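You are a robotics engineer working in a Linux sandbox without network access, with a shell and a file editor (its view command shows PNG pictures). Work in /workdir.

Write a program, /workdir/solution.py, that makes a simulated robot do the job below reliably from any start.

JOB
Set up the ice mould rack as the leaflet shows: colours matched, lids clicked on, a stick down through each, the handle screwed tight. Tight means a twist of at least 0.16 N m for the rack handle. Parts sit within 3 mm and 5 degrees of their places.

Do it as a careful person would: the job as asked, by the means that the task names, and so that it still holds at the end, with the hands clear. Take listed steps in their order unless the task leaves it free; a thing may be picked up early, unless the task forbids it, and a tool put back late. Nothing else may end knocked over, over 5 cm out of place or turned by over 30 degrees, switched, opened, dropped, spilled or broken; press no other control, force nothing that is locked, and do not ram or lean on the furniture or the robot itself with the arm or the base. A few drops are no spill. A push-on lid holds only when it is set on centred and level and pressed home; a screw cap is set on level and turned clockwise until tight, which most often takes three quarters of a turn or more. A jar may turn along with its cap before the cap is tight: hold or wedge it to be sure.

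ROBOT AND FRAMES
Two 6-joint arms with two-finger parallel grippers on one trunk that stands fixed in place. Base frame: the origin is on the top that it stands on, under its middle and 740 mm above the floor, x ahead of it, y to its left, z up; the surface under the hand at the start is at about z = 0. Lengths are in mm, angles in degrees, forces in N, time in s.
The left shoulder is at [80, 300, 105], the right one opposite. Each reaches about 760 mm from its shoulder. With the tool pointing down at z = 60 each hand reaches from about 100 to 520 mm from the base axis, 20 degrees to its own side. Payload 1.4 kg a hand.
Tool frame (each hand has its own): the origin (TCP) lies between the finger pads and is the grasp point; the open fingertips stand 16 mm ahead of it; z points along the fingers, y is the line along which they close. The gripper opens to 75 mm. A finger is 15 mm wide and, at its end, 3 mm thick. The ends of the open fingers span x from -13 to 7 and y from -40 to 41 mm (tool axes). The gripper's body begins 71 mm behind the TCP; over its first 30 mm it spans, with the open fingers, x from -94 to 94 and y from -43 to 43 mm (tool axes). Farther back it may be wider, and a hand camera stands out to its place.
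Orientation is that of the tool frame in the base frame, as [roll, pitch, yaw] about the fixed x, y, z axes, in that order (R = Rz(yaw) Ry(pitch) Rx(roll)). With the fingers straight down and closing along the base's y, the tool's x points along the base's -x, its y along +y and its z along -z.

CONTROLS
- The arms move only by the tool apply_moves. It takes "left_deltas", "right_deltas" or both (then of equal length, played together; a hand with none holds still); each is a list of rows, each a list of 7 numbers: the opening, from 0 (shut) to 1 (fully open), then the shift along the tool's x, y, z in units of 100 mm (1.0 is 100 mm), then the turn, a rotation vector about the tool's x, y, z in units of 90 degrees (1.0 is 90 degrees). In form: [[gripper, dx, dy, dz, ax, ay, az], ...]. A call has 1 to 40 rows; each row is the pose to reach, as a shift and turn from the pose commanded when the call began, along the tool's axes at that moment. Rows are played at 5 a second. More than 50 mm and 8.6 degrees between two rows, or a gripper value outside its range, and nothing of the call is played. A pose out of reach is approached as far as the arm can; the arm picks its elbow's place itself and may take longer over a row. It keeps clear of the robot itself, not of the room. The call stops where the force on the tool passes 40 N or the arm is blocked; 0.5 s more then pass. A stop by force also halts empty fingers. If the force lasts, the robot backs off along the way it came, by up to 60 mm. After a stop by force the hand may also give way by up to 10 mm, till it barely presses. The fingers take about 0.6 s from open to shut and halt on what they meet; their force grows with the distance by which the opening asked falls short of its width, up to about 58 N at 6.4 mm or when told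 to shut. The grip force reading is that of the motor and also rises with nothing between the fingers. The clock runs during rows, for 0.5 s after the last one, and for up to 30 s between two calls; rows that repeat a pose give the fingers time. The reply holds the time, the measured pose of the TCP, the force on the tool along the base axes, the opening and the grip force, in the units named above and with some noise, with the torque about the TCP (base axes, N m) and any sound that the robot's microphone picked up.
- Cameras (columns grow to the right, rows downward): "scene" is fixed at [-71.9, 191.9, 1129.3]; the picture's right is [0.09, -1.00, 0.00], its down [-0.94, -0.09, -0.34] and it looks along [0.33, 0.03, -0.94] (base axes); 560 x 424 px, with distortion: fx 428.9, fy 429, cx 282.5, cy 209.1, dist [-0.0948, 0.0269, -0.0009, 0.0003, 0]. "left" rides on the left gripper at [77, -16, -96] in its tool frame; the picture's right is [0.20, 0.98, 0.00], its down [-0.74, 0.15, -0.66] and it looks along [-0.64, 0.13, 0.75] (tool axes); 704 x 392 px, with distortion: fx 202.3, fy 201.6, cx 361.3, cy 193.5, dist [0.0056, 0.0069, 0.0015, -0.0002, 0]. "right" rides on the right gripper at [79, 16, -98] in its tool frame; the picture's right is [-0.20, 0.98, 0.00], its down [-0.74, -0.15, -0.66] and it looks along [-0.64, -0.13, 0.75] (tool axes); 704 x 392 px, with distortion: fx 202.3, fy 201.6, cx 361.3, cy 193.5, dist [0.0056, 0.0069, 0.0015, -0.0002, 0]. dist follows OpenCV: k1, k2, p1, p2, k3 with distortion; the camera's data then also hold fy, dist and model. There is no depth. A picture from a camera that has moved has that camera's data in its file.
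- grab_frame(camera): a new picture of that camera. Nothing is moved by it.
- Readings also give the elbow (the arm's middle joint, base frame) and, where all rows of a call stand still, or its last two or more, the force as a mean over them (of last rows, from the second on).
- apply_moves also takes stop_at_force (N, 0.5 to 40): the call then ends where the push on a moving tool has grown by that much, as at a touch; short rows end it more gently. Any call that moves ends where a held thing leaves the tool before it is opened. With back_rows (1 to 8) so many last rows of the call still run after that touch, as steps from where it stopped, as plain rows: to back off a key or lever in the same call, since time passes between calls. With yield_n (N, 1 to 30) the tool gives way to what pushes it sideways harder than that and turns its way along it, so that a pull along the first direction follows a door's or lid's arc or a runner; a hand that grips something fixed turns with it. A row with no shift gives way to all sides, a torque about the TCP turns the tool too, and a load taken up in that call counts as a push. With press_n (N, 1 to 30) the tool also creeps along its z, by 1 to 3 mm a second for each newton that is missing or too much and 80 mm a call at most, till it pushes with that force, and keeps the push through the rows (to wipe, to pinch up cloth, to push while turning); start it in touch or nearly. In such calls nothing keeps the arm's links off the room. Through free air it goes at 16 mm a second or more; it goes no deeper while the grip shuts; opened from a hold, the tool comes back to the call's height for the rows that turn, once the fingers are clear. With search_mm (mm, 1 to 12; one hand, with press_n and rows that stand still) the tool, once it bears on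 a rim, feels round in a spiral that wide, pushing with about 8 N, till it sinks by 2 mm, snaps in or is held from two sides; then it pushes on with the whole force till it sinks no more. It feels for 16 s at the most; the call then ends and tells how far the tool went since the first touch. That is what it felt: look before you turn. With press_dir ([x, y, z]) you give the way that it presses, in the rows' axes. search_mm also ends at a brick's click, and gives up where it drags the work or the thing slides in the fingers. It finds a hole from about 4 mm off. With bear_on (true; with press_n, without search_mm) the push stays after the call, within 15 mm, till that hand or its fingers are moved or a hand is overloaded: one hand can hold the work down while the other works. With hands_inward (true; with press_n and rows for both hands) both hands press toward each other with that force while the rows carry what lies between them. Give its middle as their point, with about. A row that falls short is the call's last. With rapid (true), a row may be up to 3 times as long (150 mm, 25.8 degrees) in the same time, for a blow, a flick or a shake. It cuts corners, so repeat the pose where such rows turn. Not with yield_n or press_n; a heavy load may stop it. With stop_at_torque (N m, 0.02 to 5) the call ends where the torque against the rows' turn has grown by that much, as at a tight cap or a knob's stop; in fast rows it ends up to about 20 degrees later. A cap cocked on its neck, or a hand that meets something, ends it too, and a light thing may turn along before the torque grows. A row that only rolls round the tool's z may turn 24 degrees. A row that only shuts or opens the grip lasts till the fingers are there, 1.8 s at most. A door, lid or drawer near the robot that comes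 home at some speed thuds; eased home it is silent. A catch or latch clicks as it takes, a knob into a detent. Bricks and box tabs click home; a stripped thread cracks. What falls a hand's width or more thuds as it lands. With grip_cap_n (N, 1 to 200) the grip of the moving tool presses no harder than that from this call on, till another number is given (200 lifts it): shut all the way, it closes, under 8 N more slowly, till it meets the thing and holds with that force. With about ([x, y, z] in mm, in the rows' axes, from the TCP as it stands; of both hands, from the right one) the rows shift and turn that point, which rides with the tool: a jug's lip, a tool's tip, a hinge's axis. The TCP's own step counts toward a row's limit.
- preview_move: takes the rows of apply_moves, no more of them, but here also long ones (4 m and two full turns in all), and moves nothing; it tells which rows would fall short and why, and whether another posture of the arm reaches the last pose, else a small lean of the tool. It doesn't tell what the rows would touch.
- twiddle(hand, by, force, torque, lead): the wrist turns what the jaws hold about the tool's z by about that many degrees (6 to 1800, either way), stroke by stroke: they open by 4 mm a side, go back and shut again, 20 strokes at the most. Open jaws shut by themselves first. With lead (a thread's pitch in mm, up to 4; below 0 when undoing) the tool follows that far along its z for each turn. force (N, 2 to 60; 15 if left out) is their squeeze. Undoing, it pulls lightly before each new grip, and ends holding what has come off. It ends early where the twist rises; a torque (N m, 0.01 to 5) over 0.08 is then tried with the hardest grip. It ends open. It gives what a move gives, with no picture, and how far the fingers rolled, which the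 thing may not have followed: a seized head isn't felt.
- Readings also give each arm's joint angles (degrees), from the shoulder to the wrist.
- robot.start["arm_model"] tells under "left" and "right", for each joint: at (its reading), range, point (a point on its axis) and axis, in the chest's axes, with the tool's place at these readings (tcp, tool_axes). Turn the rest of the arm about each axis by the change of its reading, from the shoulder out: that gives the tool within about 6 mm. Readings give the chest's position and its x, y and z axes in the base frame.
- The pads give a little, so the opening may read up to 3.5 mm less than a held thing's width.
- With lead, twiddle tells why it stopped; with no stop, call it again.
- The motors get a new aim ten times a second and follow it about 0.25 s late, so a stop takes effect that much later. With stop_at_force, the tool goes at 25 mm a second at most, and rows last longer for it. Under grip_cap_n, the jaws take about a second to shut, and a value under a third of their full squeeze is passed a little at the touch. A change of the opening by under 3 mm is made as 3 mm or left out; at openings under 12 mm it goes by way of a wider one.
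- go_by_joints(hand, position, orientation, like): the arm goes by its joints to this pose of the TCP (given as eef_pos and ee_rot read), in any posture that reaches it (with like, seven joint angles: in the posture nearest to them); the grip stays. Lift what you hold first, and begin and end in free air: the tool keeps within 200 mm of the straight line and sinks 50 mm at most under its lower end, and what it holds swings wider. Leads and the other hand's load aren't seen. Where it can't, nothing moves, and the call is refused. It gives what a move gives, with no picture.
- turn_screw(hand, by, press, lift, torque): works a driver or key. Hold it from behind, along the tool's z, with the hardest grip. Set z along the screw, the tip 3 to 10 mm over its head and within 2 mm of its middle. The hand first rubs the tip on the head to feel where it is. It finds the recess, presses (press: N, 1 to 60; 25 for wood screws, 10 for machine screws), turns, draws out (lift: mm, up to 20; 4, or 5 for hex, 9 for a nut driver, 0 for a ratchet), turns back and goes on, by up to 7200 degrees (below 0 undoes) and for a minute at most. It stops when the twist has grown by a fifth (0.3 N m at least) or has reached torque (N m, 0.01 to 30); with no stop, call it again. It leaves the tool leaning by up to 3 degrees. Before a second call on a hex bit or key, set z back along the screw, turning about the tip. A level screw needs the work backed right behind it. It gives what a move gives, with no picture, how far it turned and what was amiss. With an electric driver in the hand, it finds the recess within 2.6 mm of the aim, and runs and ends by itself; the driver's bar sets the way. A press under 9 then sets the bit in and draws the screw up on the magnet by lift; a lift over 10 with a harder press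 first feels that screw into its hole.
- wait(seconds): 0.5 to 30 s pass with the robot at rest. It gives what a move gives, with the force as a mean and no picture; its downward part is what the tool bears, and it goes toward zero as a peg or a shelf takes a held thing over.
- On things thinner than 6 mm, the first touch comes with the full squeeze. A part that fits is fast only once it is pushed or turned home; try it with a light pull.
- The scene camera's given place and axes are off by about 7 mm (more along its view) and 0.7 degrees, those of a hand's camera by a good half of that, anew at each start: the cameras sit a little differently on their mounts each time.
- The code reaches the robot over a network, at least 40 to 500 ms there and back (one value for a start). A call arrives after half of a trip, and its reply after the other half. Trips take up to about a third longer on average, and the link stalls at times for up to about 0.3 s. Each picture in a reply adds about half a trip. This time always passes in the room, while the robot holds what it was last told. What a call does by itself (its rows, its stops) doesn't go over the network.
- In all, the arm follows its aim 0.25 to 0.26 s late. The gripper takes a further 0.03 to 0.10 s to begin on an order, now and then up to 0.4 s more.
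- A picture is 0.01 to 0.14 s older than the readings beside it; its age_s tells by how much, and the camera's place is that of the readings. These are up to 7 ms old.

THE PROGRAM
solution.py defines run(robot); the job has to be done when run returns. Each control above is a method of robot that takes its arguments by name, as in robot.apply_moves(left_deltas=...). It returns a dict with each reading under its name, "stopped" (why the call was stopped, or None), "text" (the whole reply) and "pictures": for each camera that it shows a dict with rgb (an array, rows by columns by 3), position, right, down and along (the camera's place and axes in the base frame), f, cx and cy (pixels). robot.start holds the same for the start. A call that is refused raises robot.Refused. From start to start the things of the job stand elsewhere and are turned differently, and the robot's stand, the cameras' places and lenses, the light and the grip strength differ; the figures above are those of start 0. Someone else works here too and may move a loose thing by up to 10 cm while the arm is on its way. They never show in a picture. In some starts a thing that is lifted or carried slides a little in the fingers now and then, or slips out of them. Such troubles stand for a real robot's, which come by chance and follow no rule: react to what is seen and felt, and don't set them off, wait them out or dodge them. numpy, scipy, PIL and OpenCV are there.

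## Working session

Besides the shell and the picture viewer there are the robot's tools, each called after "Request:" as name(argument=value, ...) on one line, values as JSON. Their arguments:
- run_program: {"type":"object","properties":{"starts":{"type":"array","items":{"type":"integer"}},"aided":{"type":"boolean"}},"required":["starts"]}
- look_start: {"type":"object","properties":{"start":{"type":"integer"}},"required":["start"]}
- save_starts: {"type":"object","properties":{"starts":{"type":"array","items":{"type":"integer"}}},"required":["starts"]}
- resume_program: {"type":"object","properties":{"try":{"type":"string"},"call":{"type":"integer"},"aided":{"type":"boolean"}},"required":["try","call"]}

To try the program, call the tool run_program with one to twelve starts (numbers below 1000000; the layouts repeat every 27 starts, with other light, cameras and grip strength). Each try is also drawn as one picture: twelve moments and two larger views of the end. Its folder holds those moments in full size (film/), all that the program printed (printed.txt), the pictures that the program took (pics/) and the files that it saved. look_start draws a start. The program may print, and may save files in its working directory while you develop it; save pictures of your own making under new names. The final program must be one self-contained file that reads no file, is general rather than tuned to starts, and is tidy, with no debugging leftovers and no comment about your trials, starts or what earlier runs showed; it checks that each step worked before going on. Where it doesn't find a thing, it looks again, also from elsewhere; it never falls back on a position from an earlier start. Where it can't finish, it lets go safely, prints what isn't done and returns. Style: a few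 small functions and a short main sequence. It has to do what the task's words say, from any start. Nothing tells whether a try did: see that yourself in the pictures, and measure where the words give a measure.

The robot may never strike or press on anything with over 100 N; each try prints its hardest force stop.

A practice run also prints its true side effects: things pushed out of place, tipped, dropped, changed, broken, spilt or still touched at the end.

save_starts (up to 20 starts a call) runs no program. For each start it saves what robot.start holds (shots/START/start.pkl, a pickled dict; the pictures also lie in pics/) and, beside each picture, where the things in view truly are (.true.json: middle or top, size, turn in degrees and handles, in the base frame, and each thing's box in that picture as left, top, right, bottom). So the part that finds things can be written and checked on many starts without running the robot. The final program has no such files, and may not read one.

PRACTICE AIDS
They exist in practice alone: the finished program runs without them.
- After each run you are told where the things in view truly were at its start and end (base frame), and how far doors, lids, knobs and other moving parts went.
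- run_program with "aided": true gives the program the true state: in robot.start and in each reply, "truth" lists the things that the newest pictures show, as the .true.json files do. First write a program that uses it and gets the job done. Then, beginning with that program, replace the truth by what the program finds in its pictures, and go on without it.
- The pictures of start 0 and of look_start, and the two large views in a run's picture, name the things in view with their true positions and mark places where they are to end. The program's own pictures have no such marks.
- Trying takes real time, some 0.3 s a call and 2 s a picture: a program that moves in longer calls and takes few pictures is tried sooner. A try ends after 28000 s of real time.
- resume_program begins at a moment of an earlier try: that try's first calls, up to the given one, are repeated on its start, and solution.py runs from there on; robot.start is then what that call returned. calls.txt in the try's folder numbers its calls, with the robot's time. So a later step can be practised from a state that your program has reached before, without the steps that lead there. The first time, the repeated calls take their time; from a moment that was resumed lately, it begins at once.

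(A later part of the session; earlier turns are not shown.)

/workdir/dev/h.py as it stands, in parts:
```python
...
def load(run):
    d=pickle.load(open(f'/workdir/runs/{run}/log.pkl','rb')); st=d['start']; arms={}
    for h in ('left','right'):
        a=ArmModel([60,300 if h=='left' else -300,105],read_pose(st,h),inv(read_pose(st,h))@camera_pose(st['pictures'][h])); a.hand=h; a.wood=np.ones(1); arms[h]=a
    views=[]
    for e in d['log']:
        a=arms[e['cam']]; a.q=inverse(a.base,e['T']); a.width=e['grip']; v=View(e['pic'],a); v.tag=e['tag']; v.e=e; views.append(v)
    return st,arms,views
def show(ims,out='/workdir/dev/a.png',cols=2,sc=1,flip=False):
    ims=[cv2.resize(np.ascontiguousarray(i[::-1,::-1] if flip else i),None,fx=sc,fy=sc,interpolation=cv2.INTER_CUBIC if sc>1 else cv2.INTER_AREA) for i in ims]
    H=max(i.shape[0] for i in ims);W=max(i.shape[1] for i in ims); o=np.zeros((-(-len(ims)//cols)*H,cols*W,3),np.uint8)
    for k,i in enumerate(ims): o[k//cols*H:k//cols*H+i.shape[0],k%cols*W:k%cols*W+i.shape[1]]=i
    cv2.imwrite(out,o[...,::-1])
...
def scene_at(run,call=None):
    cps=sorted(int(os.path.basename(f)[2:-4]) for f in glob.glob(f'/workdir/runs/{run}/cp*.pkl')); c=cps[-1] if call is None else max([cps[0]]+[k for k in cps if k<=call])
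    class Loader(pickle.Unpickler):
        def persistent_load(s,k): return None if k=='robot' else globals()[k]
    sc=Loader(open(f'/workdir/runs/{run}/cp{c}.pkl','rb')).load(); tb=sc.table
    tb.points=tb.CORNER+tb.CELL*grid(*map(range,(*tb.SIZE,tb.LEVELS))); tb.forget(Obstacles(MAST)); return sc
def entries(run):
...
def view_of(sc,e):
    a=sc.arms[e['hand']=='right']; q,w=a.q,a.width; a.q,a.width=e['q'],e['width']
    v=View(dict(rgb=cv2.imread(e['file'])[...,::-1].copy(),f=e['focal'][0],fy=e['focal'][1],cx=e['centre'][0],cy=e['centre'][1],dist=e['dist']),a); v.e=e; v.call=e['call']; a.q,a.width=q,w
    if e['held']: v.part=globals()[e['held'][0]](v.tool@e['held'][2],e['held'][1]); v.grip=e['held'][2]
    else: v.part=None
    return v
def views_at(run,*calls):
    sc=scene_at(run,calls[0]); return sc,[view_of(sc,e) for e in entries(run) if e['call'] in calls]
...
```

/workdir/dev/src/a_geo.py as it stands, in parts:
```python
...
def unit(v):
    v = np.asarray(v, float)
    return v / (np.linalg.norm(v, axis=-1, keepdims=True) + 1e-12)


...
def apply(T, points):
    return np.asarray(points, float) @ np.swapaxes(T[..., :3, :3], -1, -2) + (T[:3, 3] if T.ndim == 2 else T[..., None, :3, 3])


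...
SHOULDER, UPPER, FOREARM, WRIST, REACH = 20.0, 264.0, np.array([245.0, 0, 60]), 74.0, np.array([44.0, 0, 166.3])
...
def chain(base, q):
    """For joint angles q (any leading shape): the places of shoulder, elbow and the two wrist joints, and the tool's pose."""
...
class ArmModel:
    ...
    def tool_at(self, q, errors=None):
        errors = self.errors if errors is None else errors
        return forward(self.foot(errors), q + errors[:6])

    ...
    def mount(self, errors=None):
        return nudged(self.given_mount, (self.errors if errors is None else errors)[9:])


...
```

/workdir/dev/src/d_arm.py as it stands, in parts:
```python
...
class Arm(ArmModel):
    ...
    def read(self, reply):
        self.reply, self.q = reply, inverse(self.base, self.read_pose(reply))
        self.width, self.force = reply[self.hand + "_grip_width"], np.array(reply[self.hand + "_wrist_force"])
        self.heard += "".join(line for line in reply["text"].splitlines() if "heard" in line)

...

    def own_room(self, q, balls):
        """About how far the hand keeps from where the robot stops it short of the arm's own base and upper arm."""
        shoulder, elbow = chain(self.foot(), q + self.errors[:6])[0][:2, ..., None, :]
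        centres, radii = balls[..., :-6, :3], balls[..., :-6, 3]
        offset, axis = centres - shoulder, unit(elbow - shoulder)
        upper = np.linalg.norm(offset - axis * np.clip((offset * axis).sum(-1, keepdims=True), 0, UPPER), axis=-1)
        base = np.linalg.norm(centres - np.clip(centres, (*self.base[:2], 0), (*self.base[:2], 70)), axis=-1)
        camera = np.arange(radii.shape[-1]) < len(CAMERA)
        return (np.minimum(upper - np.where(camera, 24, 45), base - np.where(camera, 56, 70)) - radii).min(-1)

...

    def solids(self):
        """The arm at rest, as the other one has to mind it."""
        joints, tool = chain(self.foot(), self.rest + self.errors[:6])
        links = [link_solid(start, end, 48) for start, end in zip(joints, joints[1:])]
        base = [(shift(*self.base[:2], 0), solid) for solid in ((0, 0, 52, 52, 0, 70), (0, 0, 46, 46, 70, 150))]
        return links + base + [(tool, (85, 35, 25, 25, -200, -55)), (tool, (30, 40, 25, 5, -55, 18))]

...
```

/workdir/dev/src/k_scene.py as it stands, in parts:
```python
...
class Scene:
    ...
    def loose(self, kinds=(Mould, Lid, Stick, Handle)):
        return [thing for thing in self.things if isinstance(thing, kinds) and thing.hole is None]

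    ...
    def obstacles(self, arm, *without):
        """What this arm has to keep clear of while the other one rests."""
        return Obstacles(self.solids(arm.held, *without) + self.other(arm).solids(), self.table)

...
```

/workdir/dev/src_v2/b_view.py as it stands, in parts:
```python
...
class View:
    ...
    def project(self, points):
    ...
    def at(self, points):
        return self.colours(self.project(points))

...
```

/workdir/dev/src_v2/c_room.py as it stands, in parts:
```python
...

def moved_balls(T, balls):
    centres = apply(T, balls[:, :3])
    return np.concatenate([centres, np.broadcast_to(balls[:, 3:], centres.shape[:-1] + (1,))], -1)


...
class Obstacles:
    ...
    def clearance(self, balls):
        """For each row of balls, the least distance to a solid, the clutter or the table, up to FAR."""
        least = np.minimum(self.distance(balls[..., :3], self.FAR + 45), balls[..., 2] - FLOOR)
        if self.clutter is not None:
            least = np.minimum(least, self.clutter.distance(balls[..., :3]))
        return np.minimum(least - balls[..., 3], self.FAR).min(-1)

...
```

```bash
cd /workdir/dev; cat src/n_job.py x_dev.py h.py e11.py v.sh
```

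```text
# ---------------------------------------------------------------- the job

def up(mm):
    return shift(0, 0, mm)


def check(scene, arm, part, R):
    """Looks at a loose part from near by, and all round it if it is not as expected."""
    if isinstance(part, Stick):
        R = leaning(heading(part.middle - arm.base), 10)
    view = scene.look_at(arm, part.middle + 25 * Z * isinstance(part, Stick), R)
    part.score = scene.examine(part, [view])
    log('check', part, part.middle, part.tilt, part.score)
    if part.score > 0.5:
        part.checked = True
        if isinstance(part, Lid):
            part.place = part.slot([view])
        scene.table.forget(Obstacles(part.solids()))
    elif isinstance(part, Stick):
        scene.update_sticks(scene.look_round(arm, part.middle))
    else:
        scene.update_parts([view] + scene.look_round(arm, part.middle), [part.colour], part.middle)


def pick(scene, arm, part, grasp):
    """Takes a part and lifts it."""
    tool = reach(scene, arm, part, part.place, part.rises[0], [grasp])[1][0]
    grip, part.checked, arm.opening = inv(tool) @ part.place, False, grasp.opening
    part.failures.append(tool)
    scene.go(arm, up(part.rises[0]) @ tool)
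    old = part.place
    score = scene.examine(part, [arm.look()], np.minimum(part.freedom(), [4, 4, 1.5, 1.5, 1.5, 4]), (5, 3, 2))
    log('hover', part, gap(old, part.place), score)
    if score < 0.25:
        raise Trouble(f"the {part} is not where it was")
    tool = part.place @ inv(grip)
    arm.straight(up(8) @ tool)
    arm.settle(up(8) @ tool)
    arm.straight(up(-2 * isinstance(part, Lid)) @ tool, free=False)
    arm.fingers(0, part.squeeze)
    log('shut', arm.width, grasp.width, gap(arm.tool, tool), arm.force)
    if abs(arm.width - grasp.width + 1) > 3.5 or arm.width < 0.6:
        arm.fingers(grasp.opening)
        arm.straight(up(part.rises[0]) @ arm.tool)
        raise Trouble(f"the {part} was not caught")
    arm.held, arm.grip = part, nudged(np.eye(4), gap(arm.tool, tool) * (1, 0, not isinstance(part, Lid), 0, 1, 0)) @ grip
    part.failures.pop()
    if arm.straight(up(part.rises[0]) @ tool):
        raise Trouble(f"the {part} did not come up")


def feel_grip(scene, arm, view):
    """Corrects where the held part sits in the fingers."""
    old = arm.grip
    score = scene.examine(arm.held, [view], [4, 0.7, 2, 1, 5, 1], (8, 5, 3, 2), view.tool)
    arm.grip = inv(view.tool) @ arm.held.place
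    log('in hand', gap(np.eye(4), arm.grip @ inv(old)), score)


def track_rack(scene, arm, view):
    """Corrects where the rack is, and looks round for it if it is not there."""
    old = scene.rack.place
    score = scene.examine(scene.rack, [view])
    log('rack', gap(old, scene.rack.place), score)
    if score < 0.3:
        tops = [82 * (hole in scene.seated(Lid)) or 74 * (hole in scene.seated(Mould)) for hole in range(6)]
        views = scene.look_round(arm, scene.rack.middle)
        scene.move_rack(max((search_rack(view, tops) for view in views), key=lambda found: found[0])[1])
        scene.examine(scene.rack, views)
        raise Trouble("the rack has been moved")


def let_go(arm, place):
    part, arm.held = arm.held, None
    part.place = place
    arm.fingers(min(arm.width + 17, 75))
    arm.straight(up(part.rises[0]) @ arm.tool)


def set_down(scene, arm, tool):
    """Sets the held part on the table."""
    part = arm.held
    scene.go(arm, up(part.rises[0]) @ tool)
    arm.straight(up(6) @ tool)
    arm.settle(up(6) @ tool)
    arm.straight(up(-2) @ tool, free=False)
    log('set down', part, (tool @ arm.grip)[:3, 3], gap(arm.tool, tool), arm.force)
    let_go(arm, tool @ arm.grip)


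def aim_at(scene, arm, hole, tool):
    """Brings the held part over a hole, looks at both, and gives the tool's pose for the part's release there."""
    part = arm.held
    scene.go(arm, up(part.rises[1]) @ tool)
    view = arm.look()
    turned = scene.rack.place[:3, :3].T @ (tool @ arm.grip)[:3, :3]
    feel_grip(scene, arm, view)
    old = scene.rack.place
    score = scene.examine(scene.rack, [view], [3, 3, 1, 0.01, 0.01, 0.7], (4, 3, 2))
    log('rack near', gap(old, scene.rack.place), score)
    goal = pose(scene.rack.place[:3, :3] @ turned, scene.rack.seat_for(part, hole, part.release)[:3, 3])
    if isinstance(part, Stick):
        lid = scene.seated(Lid)[hole]
        score = scene.examine(lid, [view], [1.5, 1.5, 0.5, 0.3, 0.3, 0.01], (3, 2))
        log('lid', lid.place[:2, 3] - goal[:2, 3], score)
        goal[:2, 3] = lid.place[:2, 3]
    return goal @ inv(arm.grip)


def put_mould(scene, arm, tool):
    """Lowers a mould into its hole."""
    arm.straight(up(48) @ tool)
    arm.settle(up(48) @ tool, arm.grip[:3, 3])
    arm.straight(tool, free=False)
    log('lowered', (arm.tool @ arm.grip)[:3, 3] - (tool @ arm.grip)[:3, 3], arm.force)
    return (arm.tool @ arm.grip)[2, 3] - (tool @ arm.grip)[2, 3] < 6


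def put_lid(scene, arm, tool):
    """Sets a lid on its mould and presses it till it clicks."""
    foot = arm.grip[:3, 3]
    arm.straight(up(11) @ tool)
    arm.settle(up(11) @ tool, foot)
    arm.heard = ""
    arm.straight(tool, free=False)
    for newtons in range(6, 37, 6):
        arm.push(tool, foot, newtons)
        log('press', newtons, apply(arm.tool, foot) - apply(tool, foot), arm.force)
        if "snap" in arm.heard:
            break
    arm.push(arm.tool, foot, 0)
    return "snap" in arm.heard


def put_stick(scene, arm, tool):
    """Feeds a stick into its slot, trying beside the first spot if the tip lands on the lid."""
    tip, across = arm.grip[:3, 3], tool[:3, 1]
    for aside in (0, 2.5, -2.5):
        aim = shift(aside * across) @ tool
        arm.straight(up(33) @ aim)
        arm.settle(up(33) @ aim, tip)
        arm.straight(up(16) @ aim, free=False)
        log('fed', apply(arm.tool, tip) - apply(tool, tip), arm.force)
        if apply(arm.tool, tip)[2] - apply(tool, tip)[2] < 21:
            arm.straight(aim, free=False)
            log('fed', apply(arm.tool, tip) - apply(tool, tip), arm.force)
            return apply(arm.tool, tip)[2] - apply(tool, tip)[2] < 8
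    return False


def deliver(scene, arm, wanted):
    """Puts the held part in the rack, or on the table for another grip."""
    part = arm.held
    hole, tool = destination(scene, arm, wanted)
    if hole is not None:
        view = scene.look_at(arm, (scene.rack.middle + scene.rack.seat_for(part, hole, 48)[:3, 3]) / 2, tool[:3, :3], 140)
        track_rack(scene, arm, view)
    else:
        view = arm.look()
    feel_grip(scene, arm, view)
    hole, tool = destination(scene, arm, hole)
    log('deliver', part, hole, arm.joints_for(tool))
    if hole is None:
        return set_down(scene, arm, tool)
    tool = aim_at(scene, arm, hole, tool)
    if not {Mould: put_mould, Lid: put_lid, Stick: put_stick}[type(part)](scene, arm, tool):
        arm.straight(up(part.rises[1]) @ tool)
        raise Trouble(f"the {part} did not go in")
    let_go(arm, up(part.seat - part.release) @ tool @ arm.grip)
    part.hole = hole
    old = part.place
    score = scene.examine(part, [scene.look_at(arm, part.middle + 30 * Z, arm.tool[:3, :3])], [1.5, 1.5, 2, 1, 1, 0.01])
    log('PLACED', part, hole, gap(old, part.place), score)


def advance(scene, kind):
    """Takes one step toward having all parts of a kind in the rack."""
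    wanted = [part for part in scene.loose(kind) if scene.free_holes(part)]
    sure = [part for part in wanted if part.score > SURE or part.checked]
    way = choose(scene, sure) if sure else None
    if way is None:
        doubtful = [part for part in wanted if part not in sure]
        if doubtful:
            part = max(doubtful, key=lambda part: part.score)
            arm = scene.nearest_arm(part.middle)
            return check(scene, arm, part, leaning(heading(part.middle - arm.base), 10))
        raise Trouble("no way")
    part, arm, grasp, hole = way
    log('choose', part, part.middle, part.tilt, arm.hand, part.grasps.index(grasp), hole)
    if not part.checked:
        arm.opening = grasp.opening
        return check(scene, arm, part, reach(scene, arm, part, part.place, part.rises[0], [grasp])[1][0][:3, :3])
    pick(scene, arm, part, grasp)
    deliver(scene, arm, hole)


def recover(scene):
    """Makes sure of what the hands hold after something has gone wrong."""
    for arm in scene.workers:
        if arm.held:
            width = arm.width
            arm.fingers(0, arm.held.squeeze)
            log('recover', width, arm.width)
            if arm.width < 0.6:
                arm.held.place, arm.held = shift(0, 0, 20 - arm.held.middle[2]) @ arm.held.place, None


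def fill(scene, kind, count):
    """Puts all the parts of a kind in the rack."""
    troubles = 0
    for _ in range(12 * count):
        if len(scene.seated(kind)) == count:
            return
        checkpoint(scene)
        try:
            holding = [arm for arm in scene.workers if arm.held]
            deliver(scene, holding[0], None) if holding else advance(scene, kind)
        except Trouble as trouble:
            log('TROUBLE', trouble)
            recover(scene)
            if (troubles := troubles + 1) > 5:
                break
    raise Trouble(f"not all {kind.__name__.lower()}s are in the rack")


# ---- development hooks
import pickle, time, os, traceback, io
OUT = open('out.txt', 'w')
np.set_printoptions(precision=1, suppress=True, linewidth=220)
VIEWS = []
CALLS = [0]; T0 = time.time(); CLOCK = [0]
def log(*a): print(f'[{CALLS[0]} {CLOCK[0]:.0f} {time.process_time():.0f}]', *[f'{x:.2f}' if isinstance(x, (float, np.floating)) else x for x in a], file=OUT, flush=True)
class Spy:
    def __init__(s, robot): s.robot = robot; s.start = robot.start; s.Refused = robot.Refused
    def __getattr__(s, name):
        f = getattr(s.robot, name)
        def call(**kw):
            o = f(**kw); CALLS[0] += 1; CLOCK[0] = o.get('clock', CLOCK[0])
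            extra = [l for l in o['text'].split('\n') if l and not l.startswith(('left_', 'right_', 'clock', 'chest')) and 'joints allow' not in l]
            if name != 'grab_frame' and (extra or o.get('stopped')): log('   >>', name, o.get('stopped'), ' | '.join(extra)[:400])
            return o
        return call
_look = Arm.look
def look(self):
    v = _look(self); v.call = CALLS[0]
    e = dict(hand=self.hand, call=CALLS[0], q=v.q, width=v.width, focal=v.focal, centre=v.centre, dist=v.dist, errors=self.errors.copy(),
             held=None if self.held is None else (type(self.held).__name__, self.held.colour, self.grip.copy()))
    with open('views.pkl', 'ab') as f: pickle.dump(e, f)
    return v
Arm.look = look
CLASSES = dict(Arm=Arm, Scene=Scene, Table=Table, Mould=Mould, Lid=Lid, Stick=Stick, Handle=Handle, Rack=Rack, Holder=Holder, Obstacles=Obstacles)
class Saver(pickle.Pickler):
    def persistent_id(s, o):
        if isinstance(o, Spy): return 'robot'
        if isinstance(o, type) and o.__name__ in CLASSES: return o.__name__
def checkpoint(scene):
    for t in scene.things: t.others = None
    tb = scene.table; keep = tb.points, tb.field, [a.reply for a in scene.arms], [a.wood for a in scene.arms]; tb.points = tb.field = None
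    for a in scene.arms: a.reply = None; a.wood = a.wood[-2000:]
    with open(f'cp{CALLS[0]}.pkl', 'wb') as f: Saver(f, 2).dump(scene)
    tb.points, tb.field = keep[:2]
    for a, r, w in zip(scene.arms, *keep[2:]): a.reply = r; a.wood = w
def restore(robot, run, call):
    class Loader(pickle.Unpickler):
        def persistent_load(s, k): return robot if k == 'robot' else CLASSES[k]
    scene = Loader(open(f'/workdir/runs/{run}/cp{call}.pkl', 'rb')).load(); tb = scene.table
    tb.points = tb.CORNER + tb.CELL * grid(*map(range, (*tb.SIZE, tb.LEVELS))); tb.forget(Obstacles(MAST)); CALLS[0] = call
    if robot:
        for a in scene.arms: a.read(robot.start)
    return scene
def brief(scene):
    for a in scene.workers: log(a.hand, a.errors)
    log('rack', scene.rack.place[:2, 3], heading(scene.rack.place[:3, 0]), 'holder', scene.holder.place[:2, 3], heading(scene.holder.place[:3, 0]))
    log(' | '.join(f'{p} {p.middle.round().astype(int)} t{p.tilt:.0f} {p.score:.2f}' for p in scene.loose((Mould, Lid, Handle))))
"""offline harness"""
import pickle,sys,glob,json,time,os
for f in sorted(glob.glob('/workdir/dev/src/[a-w]_*.py')): exec(compile(open(f).read(),f,'exec'))
np.set_printoptions(precision=2,suppress=True,linewidth=200)
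def read_pose(o,h):
    r,p,y=o[h+'_ee_rot']; return pose(spin(Z,y)@spin(Y,p)@spin(X,r),o[h+'_eef_pos'])
def load(run):
    d=pickle.load(open(f'/workdir/runs/{run}/log.pkl','rb')); st=d['start']; arms={}
    for h in ('left','right'):
        a=ArmModel([60,300 if h=='left' else -300,105],read_pose(st,h),inv(read_pose(st,h))@camera_pose(st['pictures'][h])); a.hand=h; a.wood=np.ones(1); arms[h]=a
    views=[]
    for e in d['log']:
        a=arms[e['cam']]; a.q=inverse(a.base,e['T']); a.width=e['grip']; v=View(e['pic'],a); v.tag=e['tag']; v.e=e; views.append(v)
    return st,arms,views
def show(ims,out='/workdir/dev/a.png',cols=2,sc=1,flip=False):
    ims=[cv2.resize(np.ascontiguousarray(i[::-1,::-1] if flip else i),None,fx=sc,fy=sc,interpolation=cv2.INTER_CUBIC if sc>1 else cv2.INTER_AREA) for i in ims]
    H=max(i.shape[0] for i in ims);W=max(i.shape[1] for i in ims); o=np.zeros((-(-len(ims)//cols)*H,cols*W,3),np.uint8)
    for k,i in enumerate(ims): o[k//cols*H:k//cols*H+i.shape[0],k%cols*W:k%cols*W+i.shape[1]]=i
    cv2.imwrite(out,o[...,::-1])
def big(v,sc): return cv2.resize(v.pixels[...,:3].copy(),None,fx=sc,fy=sc,interpolation=cv2.INTER_CUBIC)
def dots(im,uv,c=(255,255,0),sc=1,r=0):
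    for p in np.reshape(uv,(-1,2)):
        if np.isfinite(p).all() and abs(p).max()<5000: cv2.circle(im,tuple(np.int32(np.round((p+.5)*sc-.5)).tolist()),r,c,-1)
RUNS7=[f'007_start{s}' for s in (1,2,3,6,8,11,14,15,16,17,21,24)]
def truth(s):
    out={}
    for f in glob.glob(f'/workdir/shots/{s}/pics/*.true.json'):
        for t in json.load(open(f))['things']: out[(t['name'],tuple(t['centre']))]=t
    return list(out.values())
def loaded(run):
    st,arms,V=load(run); E,rack=pickle.load(open(f'/workdir/runs/{run}/cal.pkl','rb'))
    for h,a in arms.items(): a.errors=E[h]
    for v in V: v.place()
    return st,arms,V,rack
def state(run):
    d=pickle.load(open(f'/workdir/runs/{run}/state.pkl','rb')); arms={}
    for h in ('left','right'):
        a=Arm.__new__(Arm); a.held=None; a.__dict__.update(d['arms'][h]); arms[h]=a
    files=[f for f in sorted(glob.glob(f'/workdir/runs/{run}/pics/*.png'),key=lambda f:int(os.path.basename(f).split('_')[0])) if 'scene' not in f and not os.path.basename(f).startswith('000')]
    files=files[len(files)-len(d['views']):]; V=[]
    for e,f in zip(d['views'],files):
        a=arms[e['hand']]; assert e['hand'] in f; q,w=a.q,a.width; a.q,a.width=e['q'],e['width']
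        v=View(dict(rgb=cv2.imread(f)[...,::-1].copy(),f=e['focal'][0],fy=e['focal'][1],cx=e['centre'][0],cy=e['centre'][1],dist=e['dist']),a); v.e=e; v.call=e['call']; V.append(v); a.q,a.width=q,w
    return d,arms,V
def log(*a): pass
import copy as _copy
def scene_at(run,call=None):
    cps=sorted(int(os.path.basename(f)[2:-4]) for f in glob.glob(f'/workdir/runs/{run}/cp*.pkl')); c=cps[-1] if call is None else max([cps[0]]+[k for k in cps if k<=call])
    class Loader(pickle.Unpickler):
        def persistent_load(s,k): return None if k=='robot' else globals()[k]
    sc=Loader(open(f'/workdir/runs/{run}/cp{c}.pkl','rb')).load(); tb=sc.table
    tb.points=tb.CORNER+tb.CELL*grid(*map(range,(*tb.SIZE,tb.LEVELS))); tb.forget(Obstacles(MAST)); return sc
def entries(run):
    out=[]
    with open(f'/workdir/runs/{run}/views.pkl','rb') as f:
        while True:
            try: out.append(pickle.load(f))
            except EOFError: break
    files=[f for f in sorted(glob.glob(f'/workdir/runs/{run}/pics/*.png'),key=lambda f:int(os.path.basename(f).split('_')[0])) if 'scene' not in f and not os.path.basename(f).startswith('000')]
    files=files[len(files)-len(out):]
    for e,f in zip(out,files): assert e['hand'] in f; e['file']=f
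    return out
def view_of(sc,e):
    a=sc.arms[e['hand']=='right']; q,w=a.q,a.width; a.q,a.width=e['q'],e['width']
    v=View(dict(rgb=cv2.imread(e['file'])[...,::-1].copy(),f=e['focal'][0],fy=e['focal'][1],cx=e['centre'][0],cy=e['centre'][1],dist=e['dist']),a); v.e=e; v.call=e['call']; a.q,a.width=q,w
    if e['held']: v.part=globals()[e['held'][0]](v.tool@e['held'][2],e['held'][1]); v.grip=e['held'][2]
    else: v.part=None
    return v
def views_at(run,*calls):
    sc=scene_at(run,calls[0]); return sc,[view_of(sc,e) for e in entries(run) if e['call'] in calls]
def overlay(v,things,sc=3,box=None,marks=True):
    im=big(v,sc)
    for t in things:
        for m,step in t.edges(v,t.place,3):
            if not len(m): continue
            hid=t.hidden(v,apply(t.place,m[:,:3])); dots(im,v.project(apply(t.place,m[~hid,:3])),(0,255,255),sc,1)
            if marks: dots(im,m[(step>9)&~hid,3:5],(255,0,0),sc,1)
    if box is not None:
        c=np.nan_to_num(v.project(box[0]),nan=200); w,h=box[1:]; x=int(np.clip(c[0]-w/2,0,704-w)); y=int(np.clip(c[1]-h/2,0,392-h)); im=im[y*sc:(y+h)*sc,x*sc:(x+w)*sc]
    return im
def run(robot):
    scene = Scene(Spy(robot))
    try:
        survey(scene); brief(scene)
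        for kind in (Mould, Lid, Stick): fill(scene, kind, 6)
        log('ALL DONE')
    except Exception: log(traceback.format_exc())
    checkpoint(scene)
#!/bin/bash
# v.sh run from to [grep]: log lines between call numbers
awk -v a=$2 -v b=$3 '{c=substr($1,2)+0; if ($1!~/^\[/ || (c>=a && c<=b)) print}' /workdir/runs/$1/out.txt | grep -E "${4:-.}" | sed -E 's/^\[([0-9]+) [0-9]+ [0-9]+\]/\1/; s/  +/ /g; s/\[ /[/g' | cut -c1-${W:-170}
```

```bash
cd /workdir/dev; cat t36.py; cat e12.py; cat t32.py; ls ../runs
```

```text
from h import *
import re
from scipy.optimize import least_squares
B,OK=pickle.load(open('prevB.pkl','rb')); B=B[B[:,0]>-70]; B[:,6]=75
a=scene_at('016_start0').arms[0]; a.errors=np.zeros(15); a.base=np.array([0,0,105.]); rows=[]
for l in open('/workdir/runs/018_start2/out.txt'):
    w=l.split()[3:]
    if w[0]=='opening': op=int(w[1]); continue
    for v,r in re.findall(r"\((-?\d+), '(\d+)'\)",l):
        k=dict(azimuth=0,z=30,tilt=0,roll=0 if w[0] in('roll','az') else int(w[1]),side=0); k['azimuth' if w[0]=='az' else w[0]]=int(v); rows.append([*inverse(a.base,a.over(radius=int(r),**k)),op,0,0])
rows=np.array(rows); rows=rows[np.isfinite(rows).all(1)]; n0=len(B); B=np.r_[B,rows]; q=B[:,:6]; op=B[:,6]
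J,T=chain(a.base,q)
def seg(p,a,b):
    d=b-a; t=np.clip(((p-a)*d).sum(-1,keepdims=True)/(d*d).sum(-1,keepdims=True),0,1); return np.linalg.norm(p-a-t*d,axis=-1),t[...,0]
def sd(P,c,h):
    d=abs(P-c)-np.abs(h); return np.linalg.norm(np.maximum(d,0),axis=-1)+np.minimum(d.max(-1),0)
def parts(x):
    s=x[9:].reshape(-1,4); f=s[:NF]; L=np.concatenate([np.broadcast_to(s[NF:],(len(q),len(s)-NF,4))]+[(f+op[:,None,None]/2*np.array([0,1,0,0]))*[1,sg,1,1] for sg in (1,-1)],1)
    P=np.einsum('nij,nkj->nki',T[:,:3,:3],L[...,:3])+T[:,None,:3,3]; R=L[...,3]
    base=seg(P,np.array([0,0,-50.]),np.array([0,0,x[0]]))[0]-x[1]-R
    d,t=seg(P,J[0][:,None],J[1][:,None]); up=d-30-x[2]*t-R
    ax=spin(Z,q[:,0])@Y; sh=seg(P,(J[0]-ax*x[3])[:,None],(J[0]+ax*x[4])[:,None])[0]-x[5]-R
    pl=sd(P,np.zeros(3),[x[6],x[7],x[8]])-R
    return np.stack([base,up,sh,pl],1)
def res(x,soft):
    d=parts(x).reshape(len(q),-1); return np.r_[-soft*np.log(np.exp(-(d-d.min(1,keepdims=True))/soft).sum(1))+d.min(1),0.1*(x-x0)]
for NF,S in ((2,[[0,2,10,22],[-30,20,-62,35],[85,-17,-106,32],[-44,0,-85,60],[-44,0,-150,50]]),(3,[[0,2,10,22],[-5,20,-62,32],[-70,20,-62,32],[85,-8,-106,32],[85,-28,-106,32],[-44,0,-85,60],[-44,0,-150,50],[30,-10,-130,35]])):
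  x=x0=np.r_[60,40,0,15,15,35,40,100,10,np.ravel(S)].astype(float)
  for soft in (3,0.3): x=least_squares(res,x,args=(soft,),loss='soft_l1',f_scale=2,max_nfev=40).x
  p=parts(x); r=p.min((1,2)); print(abs(r[:n0]).mean(),abs(r[n0:]).mean(),np.percentile(r,[0,1,5,50,95,99,100]),x[:9],x[9:].reshape(-1,4).round().tolist(),np.bincount(p.min(2).argmin(1)),np.bincount(p.min(1).argmin(1)))
for k in np.argsort(-r)[:14]: print('   ',k<n0,r[k].round(),q[k].round(),T[k,:3,3].round(),p[k].min(1).round())
import re
def run(robot):
    a=Arm(robot,'left')
    def edge(az,z,tilt,roll,side):
        rs=np.arange(300,20,-8); Ts=np.array([a.over(az,r,z,tilt,roll,side) for r in rs]); q=a.joints_for(Ts); idx=np.flatnonzero(slack(q)>0.5)
        if len(idx)<2: return '-'
        rows=[[a.opening/75,*gap(forward(a.base,a.aim),T)/np.repeat([100,90],3)] for T in Ts[idx]]
        t=robot.preview_move(left_deltas=np.array(rows).tolist())['text']; m=re.search(r'\(row (\d+): ([^;]*); short by ([\d.]+) mm and ([\d.]+)',t)
        if not m or 'body' not in m[2]: return '<%d'%rs[idx[-1]]
        return ('>' if m[1]=='1' else '')+'%d'%(rs[idx[int(m[1])-1]]+float(m[3]))
    for op in (75,0):
        a.fingers(op); a.fingers(op); log('opening',op)
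        log('roll',[(r,edge(0,30,0,r,0)) for r in range(-110,111,10)])
        for roll in (0,45,90,-90):
            log('z',roll,[(z,edge(0,z,0,roll,0)) for z in range(10,171,20)])
            log('tilt',roll,[(t,edge(0,30,t,roll,0)) for t in range(-40,61,10)])
            if op: log('side',roll,[(t,edge(0,30,0,roll,t)) for t in range(-60,61,15)])
        log('az',[(az,edge(az,30,0,0,0)) for az in range(-90,91,30)])
from h import *
def log(*a): pass
d=pickle.load(open('/workdir/runs/010_start0/state.pkl','rb'))
class FakeTable:
    def __init__(s,rack): s.rack=rack
    def distance(s,p): return np.full(p.shape[:-1],99.)
    def spots(s,known,radius):
        P=grid(range(40,480,60),range(-500,700,60),[0]).reshape(-1,3); r=known.distance(P+10*Z,90); return [P[k] for k in np.argsort(-r,kind='stable') if r[k]>radius+15][::3]
def make(s):
    sc=Scene.__new__(Scene); sc.arms=[]
    for h in ('left','right'):
        a=Arm.__new__(Arm); a.held=None; a.__dict__.update(d['arms'][h]); a.errors=np.zeros(15); a.rest=a.joints_for(a.over(50 if h=='left' else -25,290,230,23)); a.q=a.rest.copy(); sc.arms.append(a)
    sc.workers=sc.arms; T=truth(s); r=[t for t in T if 'rack' in t['name']][0]
    sc.rack=Rack(level_pose(*r['centre'][:2],r['yaw']+90)); sc.table=FakeTable(sc.rack)
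    sc.fixed=MAST+[(sc.rack.place@pose(spin(Y,13),(222,0,0)),(8,210,0,0,0,330))]; sc.things=[sc.rack]
    st=np.array([t['centre'] for t in T if 'stick' in t['name']]); y=(st[:,1].min()+90) if s!=6 else st[:,1].min()+90
    sc.holder=Holder(level_pose(st[0,0],y,90,8),PALE); sc.things+=[sc.holder]+[Stick(sc.holder.place@shift(k*X),PALE) for k in Holder.slots]
    for t in T:
        w=t['name'].split()
        if w[0] in ('purple','orange','green'):
            c=['purple','orange','green'].index(w[0])
            if w[-1]=='lid': sc.things.append(Lid(level_pose(*t['centre'][:2],t['yaw'],t['centre'][2]-12.5),c))
            else: sc.things.append(Mould.lying(c,np.array(t['centre'])+2*Z*(t['tilt']<5),t['yaw'],t['tilt']))
    return sc
if __name__=='__main__':
  for s in map(int,sys.argv[1:]):
    sc=make(s); out=[]; t0=time.time()
    for kind in (Mould,Lid,Stick):
        for it in range(12):
            parts=[p for p in sc.loose(kind) if sc.free_holes(p)]
            if not parts: break
            way=choose(sc,parts)
            if way is None: out.append('NOWAY'+str([p.middle.round().tolist() for p in parts])); break
            p,a,g,hole=way; c,tool=reach(sc,a,p,p.place,p.rises[0],[g]); tool=tool[0]; a.opening=g.opening; a.width=g.opening
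            r=''
            for b in sc.arms:
                if b is not a: b.q=b.rest.copy()
            try: viewpoint(a,p.middle,tool[:3,:3],sc.obstacles(a))
            except Trouble: r+='V'
            goal=a.joints_for(up(p.rises[0])@tool)
            if a.route(goal,sc.obstacles(a)) is None: r+='R'
            a.q=goal; a.held=p; a.grip=inv(tool)@p.place; a.width=g.width; a.opening=0
            hole,t2=destination(sc,a,hole); c2=reach(sc,a,p,t2@a.grip,p.rises[hole is not None],[Grasp(inv(a.grip),[0],0,a.width+16)])[0]
            goal=a.joints_for(up(p.rises[hole is not None])@t2)
            if slack(goal)<0: r+='U'
            elif a.route(goal,sc.obstacles(a)) is None: r+='r'
            a.q=np.nan_to_num(goal); a.held=None; p.hole=hole; p.place=up(p.seat-p.release)@t2@a.grip if hole is not None else t2@a.grip
            lean=np.degrees(np.arccos(-inv(a.grip)[2,2]))
            out.append(f'{a.hand[0]}{"-" if hole is None else hole}:{lean:.0f}/{c[0]+c2[0]:.0f}{r}')
        out.append('|')
        for h in range(6):
            if h not in sc.seated(kind): p=kind(sc.rack.seat_for(None,h,kind.seat),PALE if kind is Stick else h//2); p.hole=h; sc.things.append(p)
    print(s,f'{time.time()-t0:.0f}s',' '.join(out),flush=True)
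002_start1
004_start0
005_start0
005_start5
005_start7
006_start0
007_start1
007_start11
007_start14
007_start15
007_start16
007_start17
007_start2
007_start21
007_start24
007_start3
007_start6
007_start8
008_start0
008_start1
008_start2
009_start3
009_start4
009_start5
010_start0
010_start15
010_start6
011_start0
012_start0
013_start0
014_start0
015_start0
016_start0
016_start1
016_start3
016_start6
017_start0
017_start1
017_start2
018_start2
```

```bash
cd /workdir/dev; cp -r src src_v3; python3 - <<'E'
import re
s=open('src/c_room.py').read()
s=s.replace('''def moved_balls(T, balls):''','''# The hand as the robot sees it when it stops it short of the arm's own base and upper arm: three balls on a finger, and the rest.
GUARD = np.array([(1, 2, 5, 27), (-4, 15, -60, 33), (-43, 1, -58, 46),
                  (91, -16, -110, 29), (83, -30, -110, 28), (-27, 2, -79, 61), (-49, -1, -173, 53), (38, -9, -114, 24)], float)


def moved_balls(T, balls):''')
open('src/c_room.py','w').write(s)
s=open('src/d_arm.py').read()
a=s.index('    def own_room'); b=s.index('    def solids(self):')
s=s[:a]+'''    def own_room(self, q, opening):
        """How far the hand keeps from where the robot stops it short of the arm's own base and upper arm."""
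        joints, tool = chain(self.base * Z, q)
        finger = GUARD[:3] + (0, opening / 2, 0, 0)
        balls = moved_balls(tool, np.r_[finger, finger * (1, -1, 1, 1), GUARD[3:] * (1, self.side, 1, 1)])
        centres, (shoulder, elbow) = balls[..., :3], joints[:2, ..., None, :]
        part = np.clip(((centres - shoulder) * (elbow - shoulder)).sum(-1, keepdims=True) / UPPER ** 2, 0, 1)
        upper = np.linalg.norm(centres - shoulder - part * (elbow - shoulder), axis=-1) - 30 + 33 * part[..., 0]
        foot, post = (np.linalg.norm(centres - np.clip(centres, -corner, corner), axis=-1) for corner in np.array([(21, 86, 54), (0, 0, 51)]))
        return (np.minimum(upper, np.minimum(foot, post - 25)) - balls[..., 3]).min(-1)

    def room(self, q, obstacles, opening, carried=None):
        return np.minimum(obstacles.clearance(self.balls(q, opening, carried)), self.own_room(q, opening) - 5)

'''+s[b:]
open('src/d_arm.py','w').write(s)
E
cat > t37.py <<'E'
from h import *
B,OK=pickle.load(open('prevB.pkl','rb')); B=B[B[:,0]>-70]
a=scene_at('016_start0').arms[0]
print(np.percentile(a.own_room(B[:,:6],75),[0,1,5,50,95,99,100]))
OK=np.array(OK); print(OK.shape); print(np.percentile(a.own_room(OK[:,:6],75),[0,1,5,50,95,99,100]))
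E
python3 t37.py; ./v.sh 016_start6 215 300 | head -70
```

```text
[-27.   -21.58  -6.96   0.16   6.32  11.39  16.42]
217 check green lid [112.9 -97.6 9.3] 1.10 0.84
217 choose green lid [114.4 -97.6 9.3] 1.10 right 8 4
219 hover green lid [-0.2 0.9 -0.4 -0.3 -0.3 0. ] 0.79
224 shut 11.40 11.50 [0. -1.7 1.4 0.4 -0.1 -0.4] [-0.7 0.1 6.5]
227 rack [0.5 -1.6 -1.4 0. -0. 0.2] 1.00
227 in hand [2.4 1.3 0.2 0.5 -0.3 0.1] 0.50
227 deliver green lid 4 [24.8 10.6 99.2 72.5 -0.2 110.5]
229 in hand [4.5 -0.1 0.4 0.6 -14.1 -0. ] 0.67
229 rack near [-0.1 -0.5 -0. -0. 0. 0.2] 0.99
233 press 6 [-0.2 -2.6 0.3] [-1.8 0.1 5.3]
234 press 12 [-1. -2.9 -0.8] [-1.2 -0.3 10.5]
235 press 18 [-1. -5. -1.7] [-0.4 0.1 17.7]
236 press 24 [-2.1 -6.9 -6.6] [-0.4 0.3 21.3]
237 press 30 [-1.8 -8.5 -7.7] [-1.5 0.3 25.6]
238 press 36 [-1.9 -8.4 -8.5] [-2.1 0.6 31.6]
240 TROUBLE the green lid did not go in
241 recover 11.40 11.40
243 rack [-0.5 0.3 0.1 0. 0. -0.2] 0.96
243 in hand [1.7 0.1 -0.3 0.2 -4.8 0.2] 0.59
243 deliver green lid 4 [14.7 6.4 109.9 61.4 18.3 100.9]
245 in hand [-0.3 0.1 -0.1 0.1 0. 0.1] 0.60
245 rack near [1. 0.2 0.2 0. 0. -0.1] 0.98
251 press 6 [0.2 -2.8 1.1] [-0.3 -0.3 6.3]
252 press 12 [-0.2 -5.7 -0.6] [0.1 -0.1 11.8]
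253 press 18 [-1.6 -6.7 -1.6] [-0.1 1.2 17.8]
254 press 24 [-3.6 -8.2 -7.1] [-0.3 0.7 22.2]
255 press 30 [-4.2 -8.3 -7.7] [0. 0.3 27.1]
256 press 36 [-4.2 -8.9 -8.4] [-1.3 0.3 33.7]
258 TROUBLE the green lid did not go in
259 recover 11.40 11.40
261 rack [-0.7 -0.4 0. 0. 0. 0. ] 0.98
261 in hand [0.2 0. 0.2 0.2 -1.1 0.2] 0.64
261 deliver green lid 4 [14.3 6.1 110.6 60.6 19.3 100.4]
263 in hand [0.1 0.1 -0.5 0.2 0.1 0.1] 0.66
263 rack near [-0.4 1.8 0.7 0. 0. 0.3] 0.98
267 press 6 [0.9 -1.5 9.4] [0.9 -1.1 10.5]
268 press 12 [0.6 -3.4 6.2] [0. -1.2 14.7]
269 press 18 [-0.1 -6.9 1.8] [-0.4 -0.4 15.3]
270 >> apply_moves None heard: snap
270 press 24 [-4.3 -9.5 -9.8] [0.4 -0.3 21.7]
275 PLACED green lid 4 [5.6 -0.4 0.6 -0. -0.1 -0. ] 0.69
275 choose orange lid [235.1 -225.6 16.7] 1.02 right 8 3
277 check orange lid [234.4 -225.2 16.7] 0.83 0.87
277 choose orange lid [235.9 -225.2 16.7] 0.83 right 8 3
279 hover orange lid [-1.5 1.4 0.1 -1.1 0.4 0. ] 0.89
282 shut 11.50 11.50 [-0.3 -0.6 -0.9 0.1 -0.1 -0. ] [-0.8 -0.4 3.6]
285 rack [0.6 -0.1 -0.2 0. 0. 0.1] 0.97
285 in hand [0.2 0.7 -1.6 -0.8 5.5 0.1] 0.81
285 deliver orange lid 3 [56.1 13.5 95. 69.6 2.2 -38.4]
287 in hand [-0.7 0.1 0.3 0.1 -0.1 -0. ] 0.64
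287 rack near [0.4 -0.8 0.2 0. -0. -0.4] 0.94
291 press 6 [-0.6 -1.4 6.3] [0.6 3. 10.6]
292 press 12 [-1.2 -2. 5.4] [-0.2 0.8 14.1]
293 press 18 [-2. -2. 4.9] [-1.2 0.4 20.7]
294 press 24 [-3. -3.6 2.8] [-0.9 1.1 25.3]
295 press 30 [-4.3 -4.5 -0.7] [-0.2 1.1 29. ]
296 press 36 [-4.5 -4.8 -1.2] [0.2 2.1 38.1]
298 TROUBLE the orange lid did not go in
299 recover 11.50 11.50
 File "solution.py", line 1676, in run
 for kind in (Mould, Lid, Stick): fill(scene, kind, 6)
 ~~~~^^^^^^^^^^^^^^^^
 File "solution.py", line 1620, in fill
 raise Trouble(f"not all {kind.__name__.lower()}s are in the rack")
<run_path>.Trouble: not all lids are in the rackTraceback (most recent call last):
  File "/workdir/dev/t37.py", line 5, in <module>
    OK=np.array(OK); print(OK.shape); print(np.percentile(a.own_room(OK[:,:6],75),[0,1,5,50,95,99,100]))
ValueError: setting an array element with a sequence. The requested array has an inhomogeneous shape after 2 dimensions. The detected shape was (56, 2) + inhomogeneous part.
```

```bash
cd /workdir/dev; cat > t38.py <<'E'
from h import *
run=sys.argv[1]; calls=list(map(int,sys.argv[2:]))
sc,V=views_at(run,*calls); ims=[]
for v in V:
    c=v.project(apply(v.tool,[0,0,22 if v.part else 45])); x,y=int(c[0]-110),int(c[1]-80); y=max(y,0)
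    im=cv2.imread(v.e['file'])[...,::-1]
    ims.append(cv2.resize(im[y:y+160,x:x+220],None,fx=3.5,fy=3.5,interpolation=cv2.INTER_CUBIC))
show(ims,cols=2)
E
python3 t38.py 016_start6 279 285 287 227
```

```text
(no output)
```

View /workdir/dev/a.png

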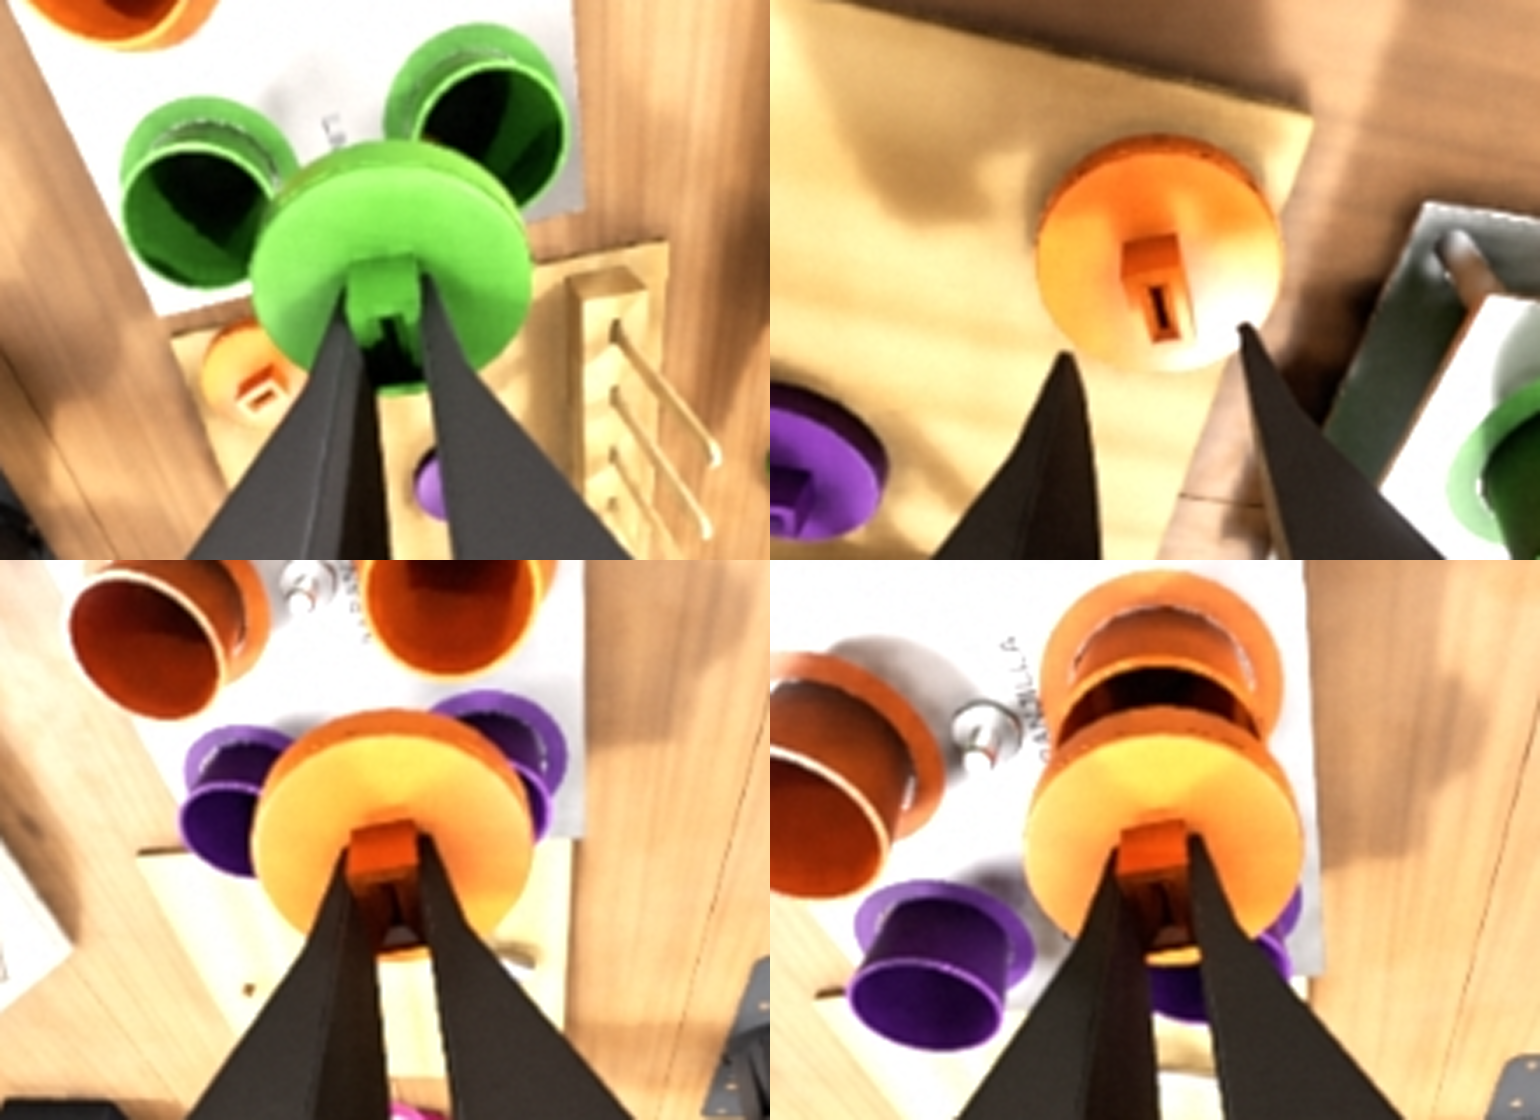

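```bash
cd /workdir/dev; cat > t39.py <<'E'
from h import *
c=[]
for run in ('016_start0','016_start1','016_start3','016_start6'):
    sc=scene_at(run,0); E=entries(run)
    lids=[l for l in sc.loose(Lid) if l.tilt<4]
    for e in E:
        if e['call']>215: continue
        a=sc.arms[e['hand']=='right']; cam=a.tool_at(e['q'])@a.mount()
        for l in lids:
            d=cam[:3,3]-l.middle; el=np.degrees(np.arcsin(unit(d)[2])); D=np.linalg.norm(d); cs=-unit(d)@cam[:3,2]
            if el<42 and cs>0.55: c.append((D*cs*(1+el/60),run,e,l,el,D))
c.sort(key=lambda x:x[0]); ims=[]
for _,run,e,l,el,D in c[:60]:
    v=view_of(scene_at(run,0),e); p=v.project(l.middle)
    if not(45<p[0]<660 and 45<p[1]<350) or not np.isfinite(v.at(l.middle)).all(): continue
    im=cv2.imread(e['file'])[...,::-1]; x,y=int(p[0]-45),int(p[1]-45); print(run,e['call'],l,round(el),round(D))
    ims.append(cv2.resize(im[y:y+90,x:x+90],None,fx=4,fy=4,interpolation=cv2.INTER_CUBIC))
    if len(ims)==8: break
show(ims,cols=4)
E
python3 t39.py
```

```text
016_start1 171 purple lid 36 332
016_start0 32 purple lid 30 348
016_start0 92 purple lid 37 353
016_start0 36 purple lid 25 416
016_start1 133 orange lid 39 335
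016_start1 178 purple lid 40 354
016_start0 72 green lid 29 426
016_start6 181 orange lid 33 316
```

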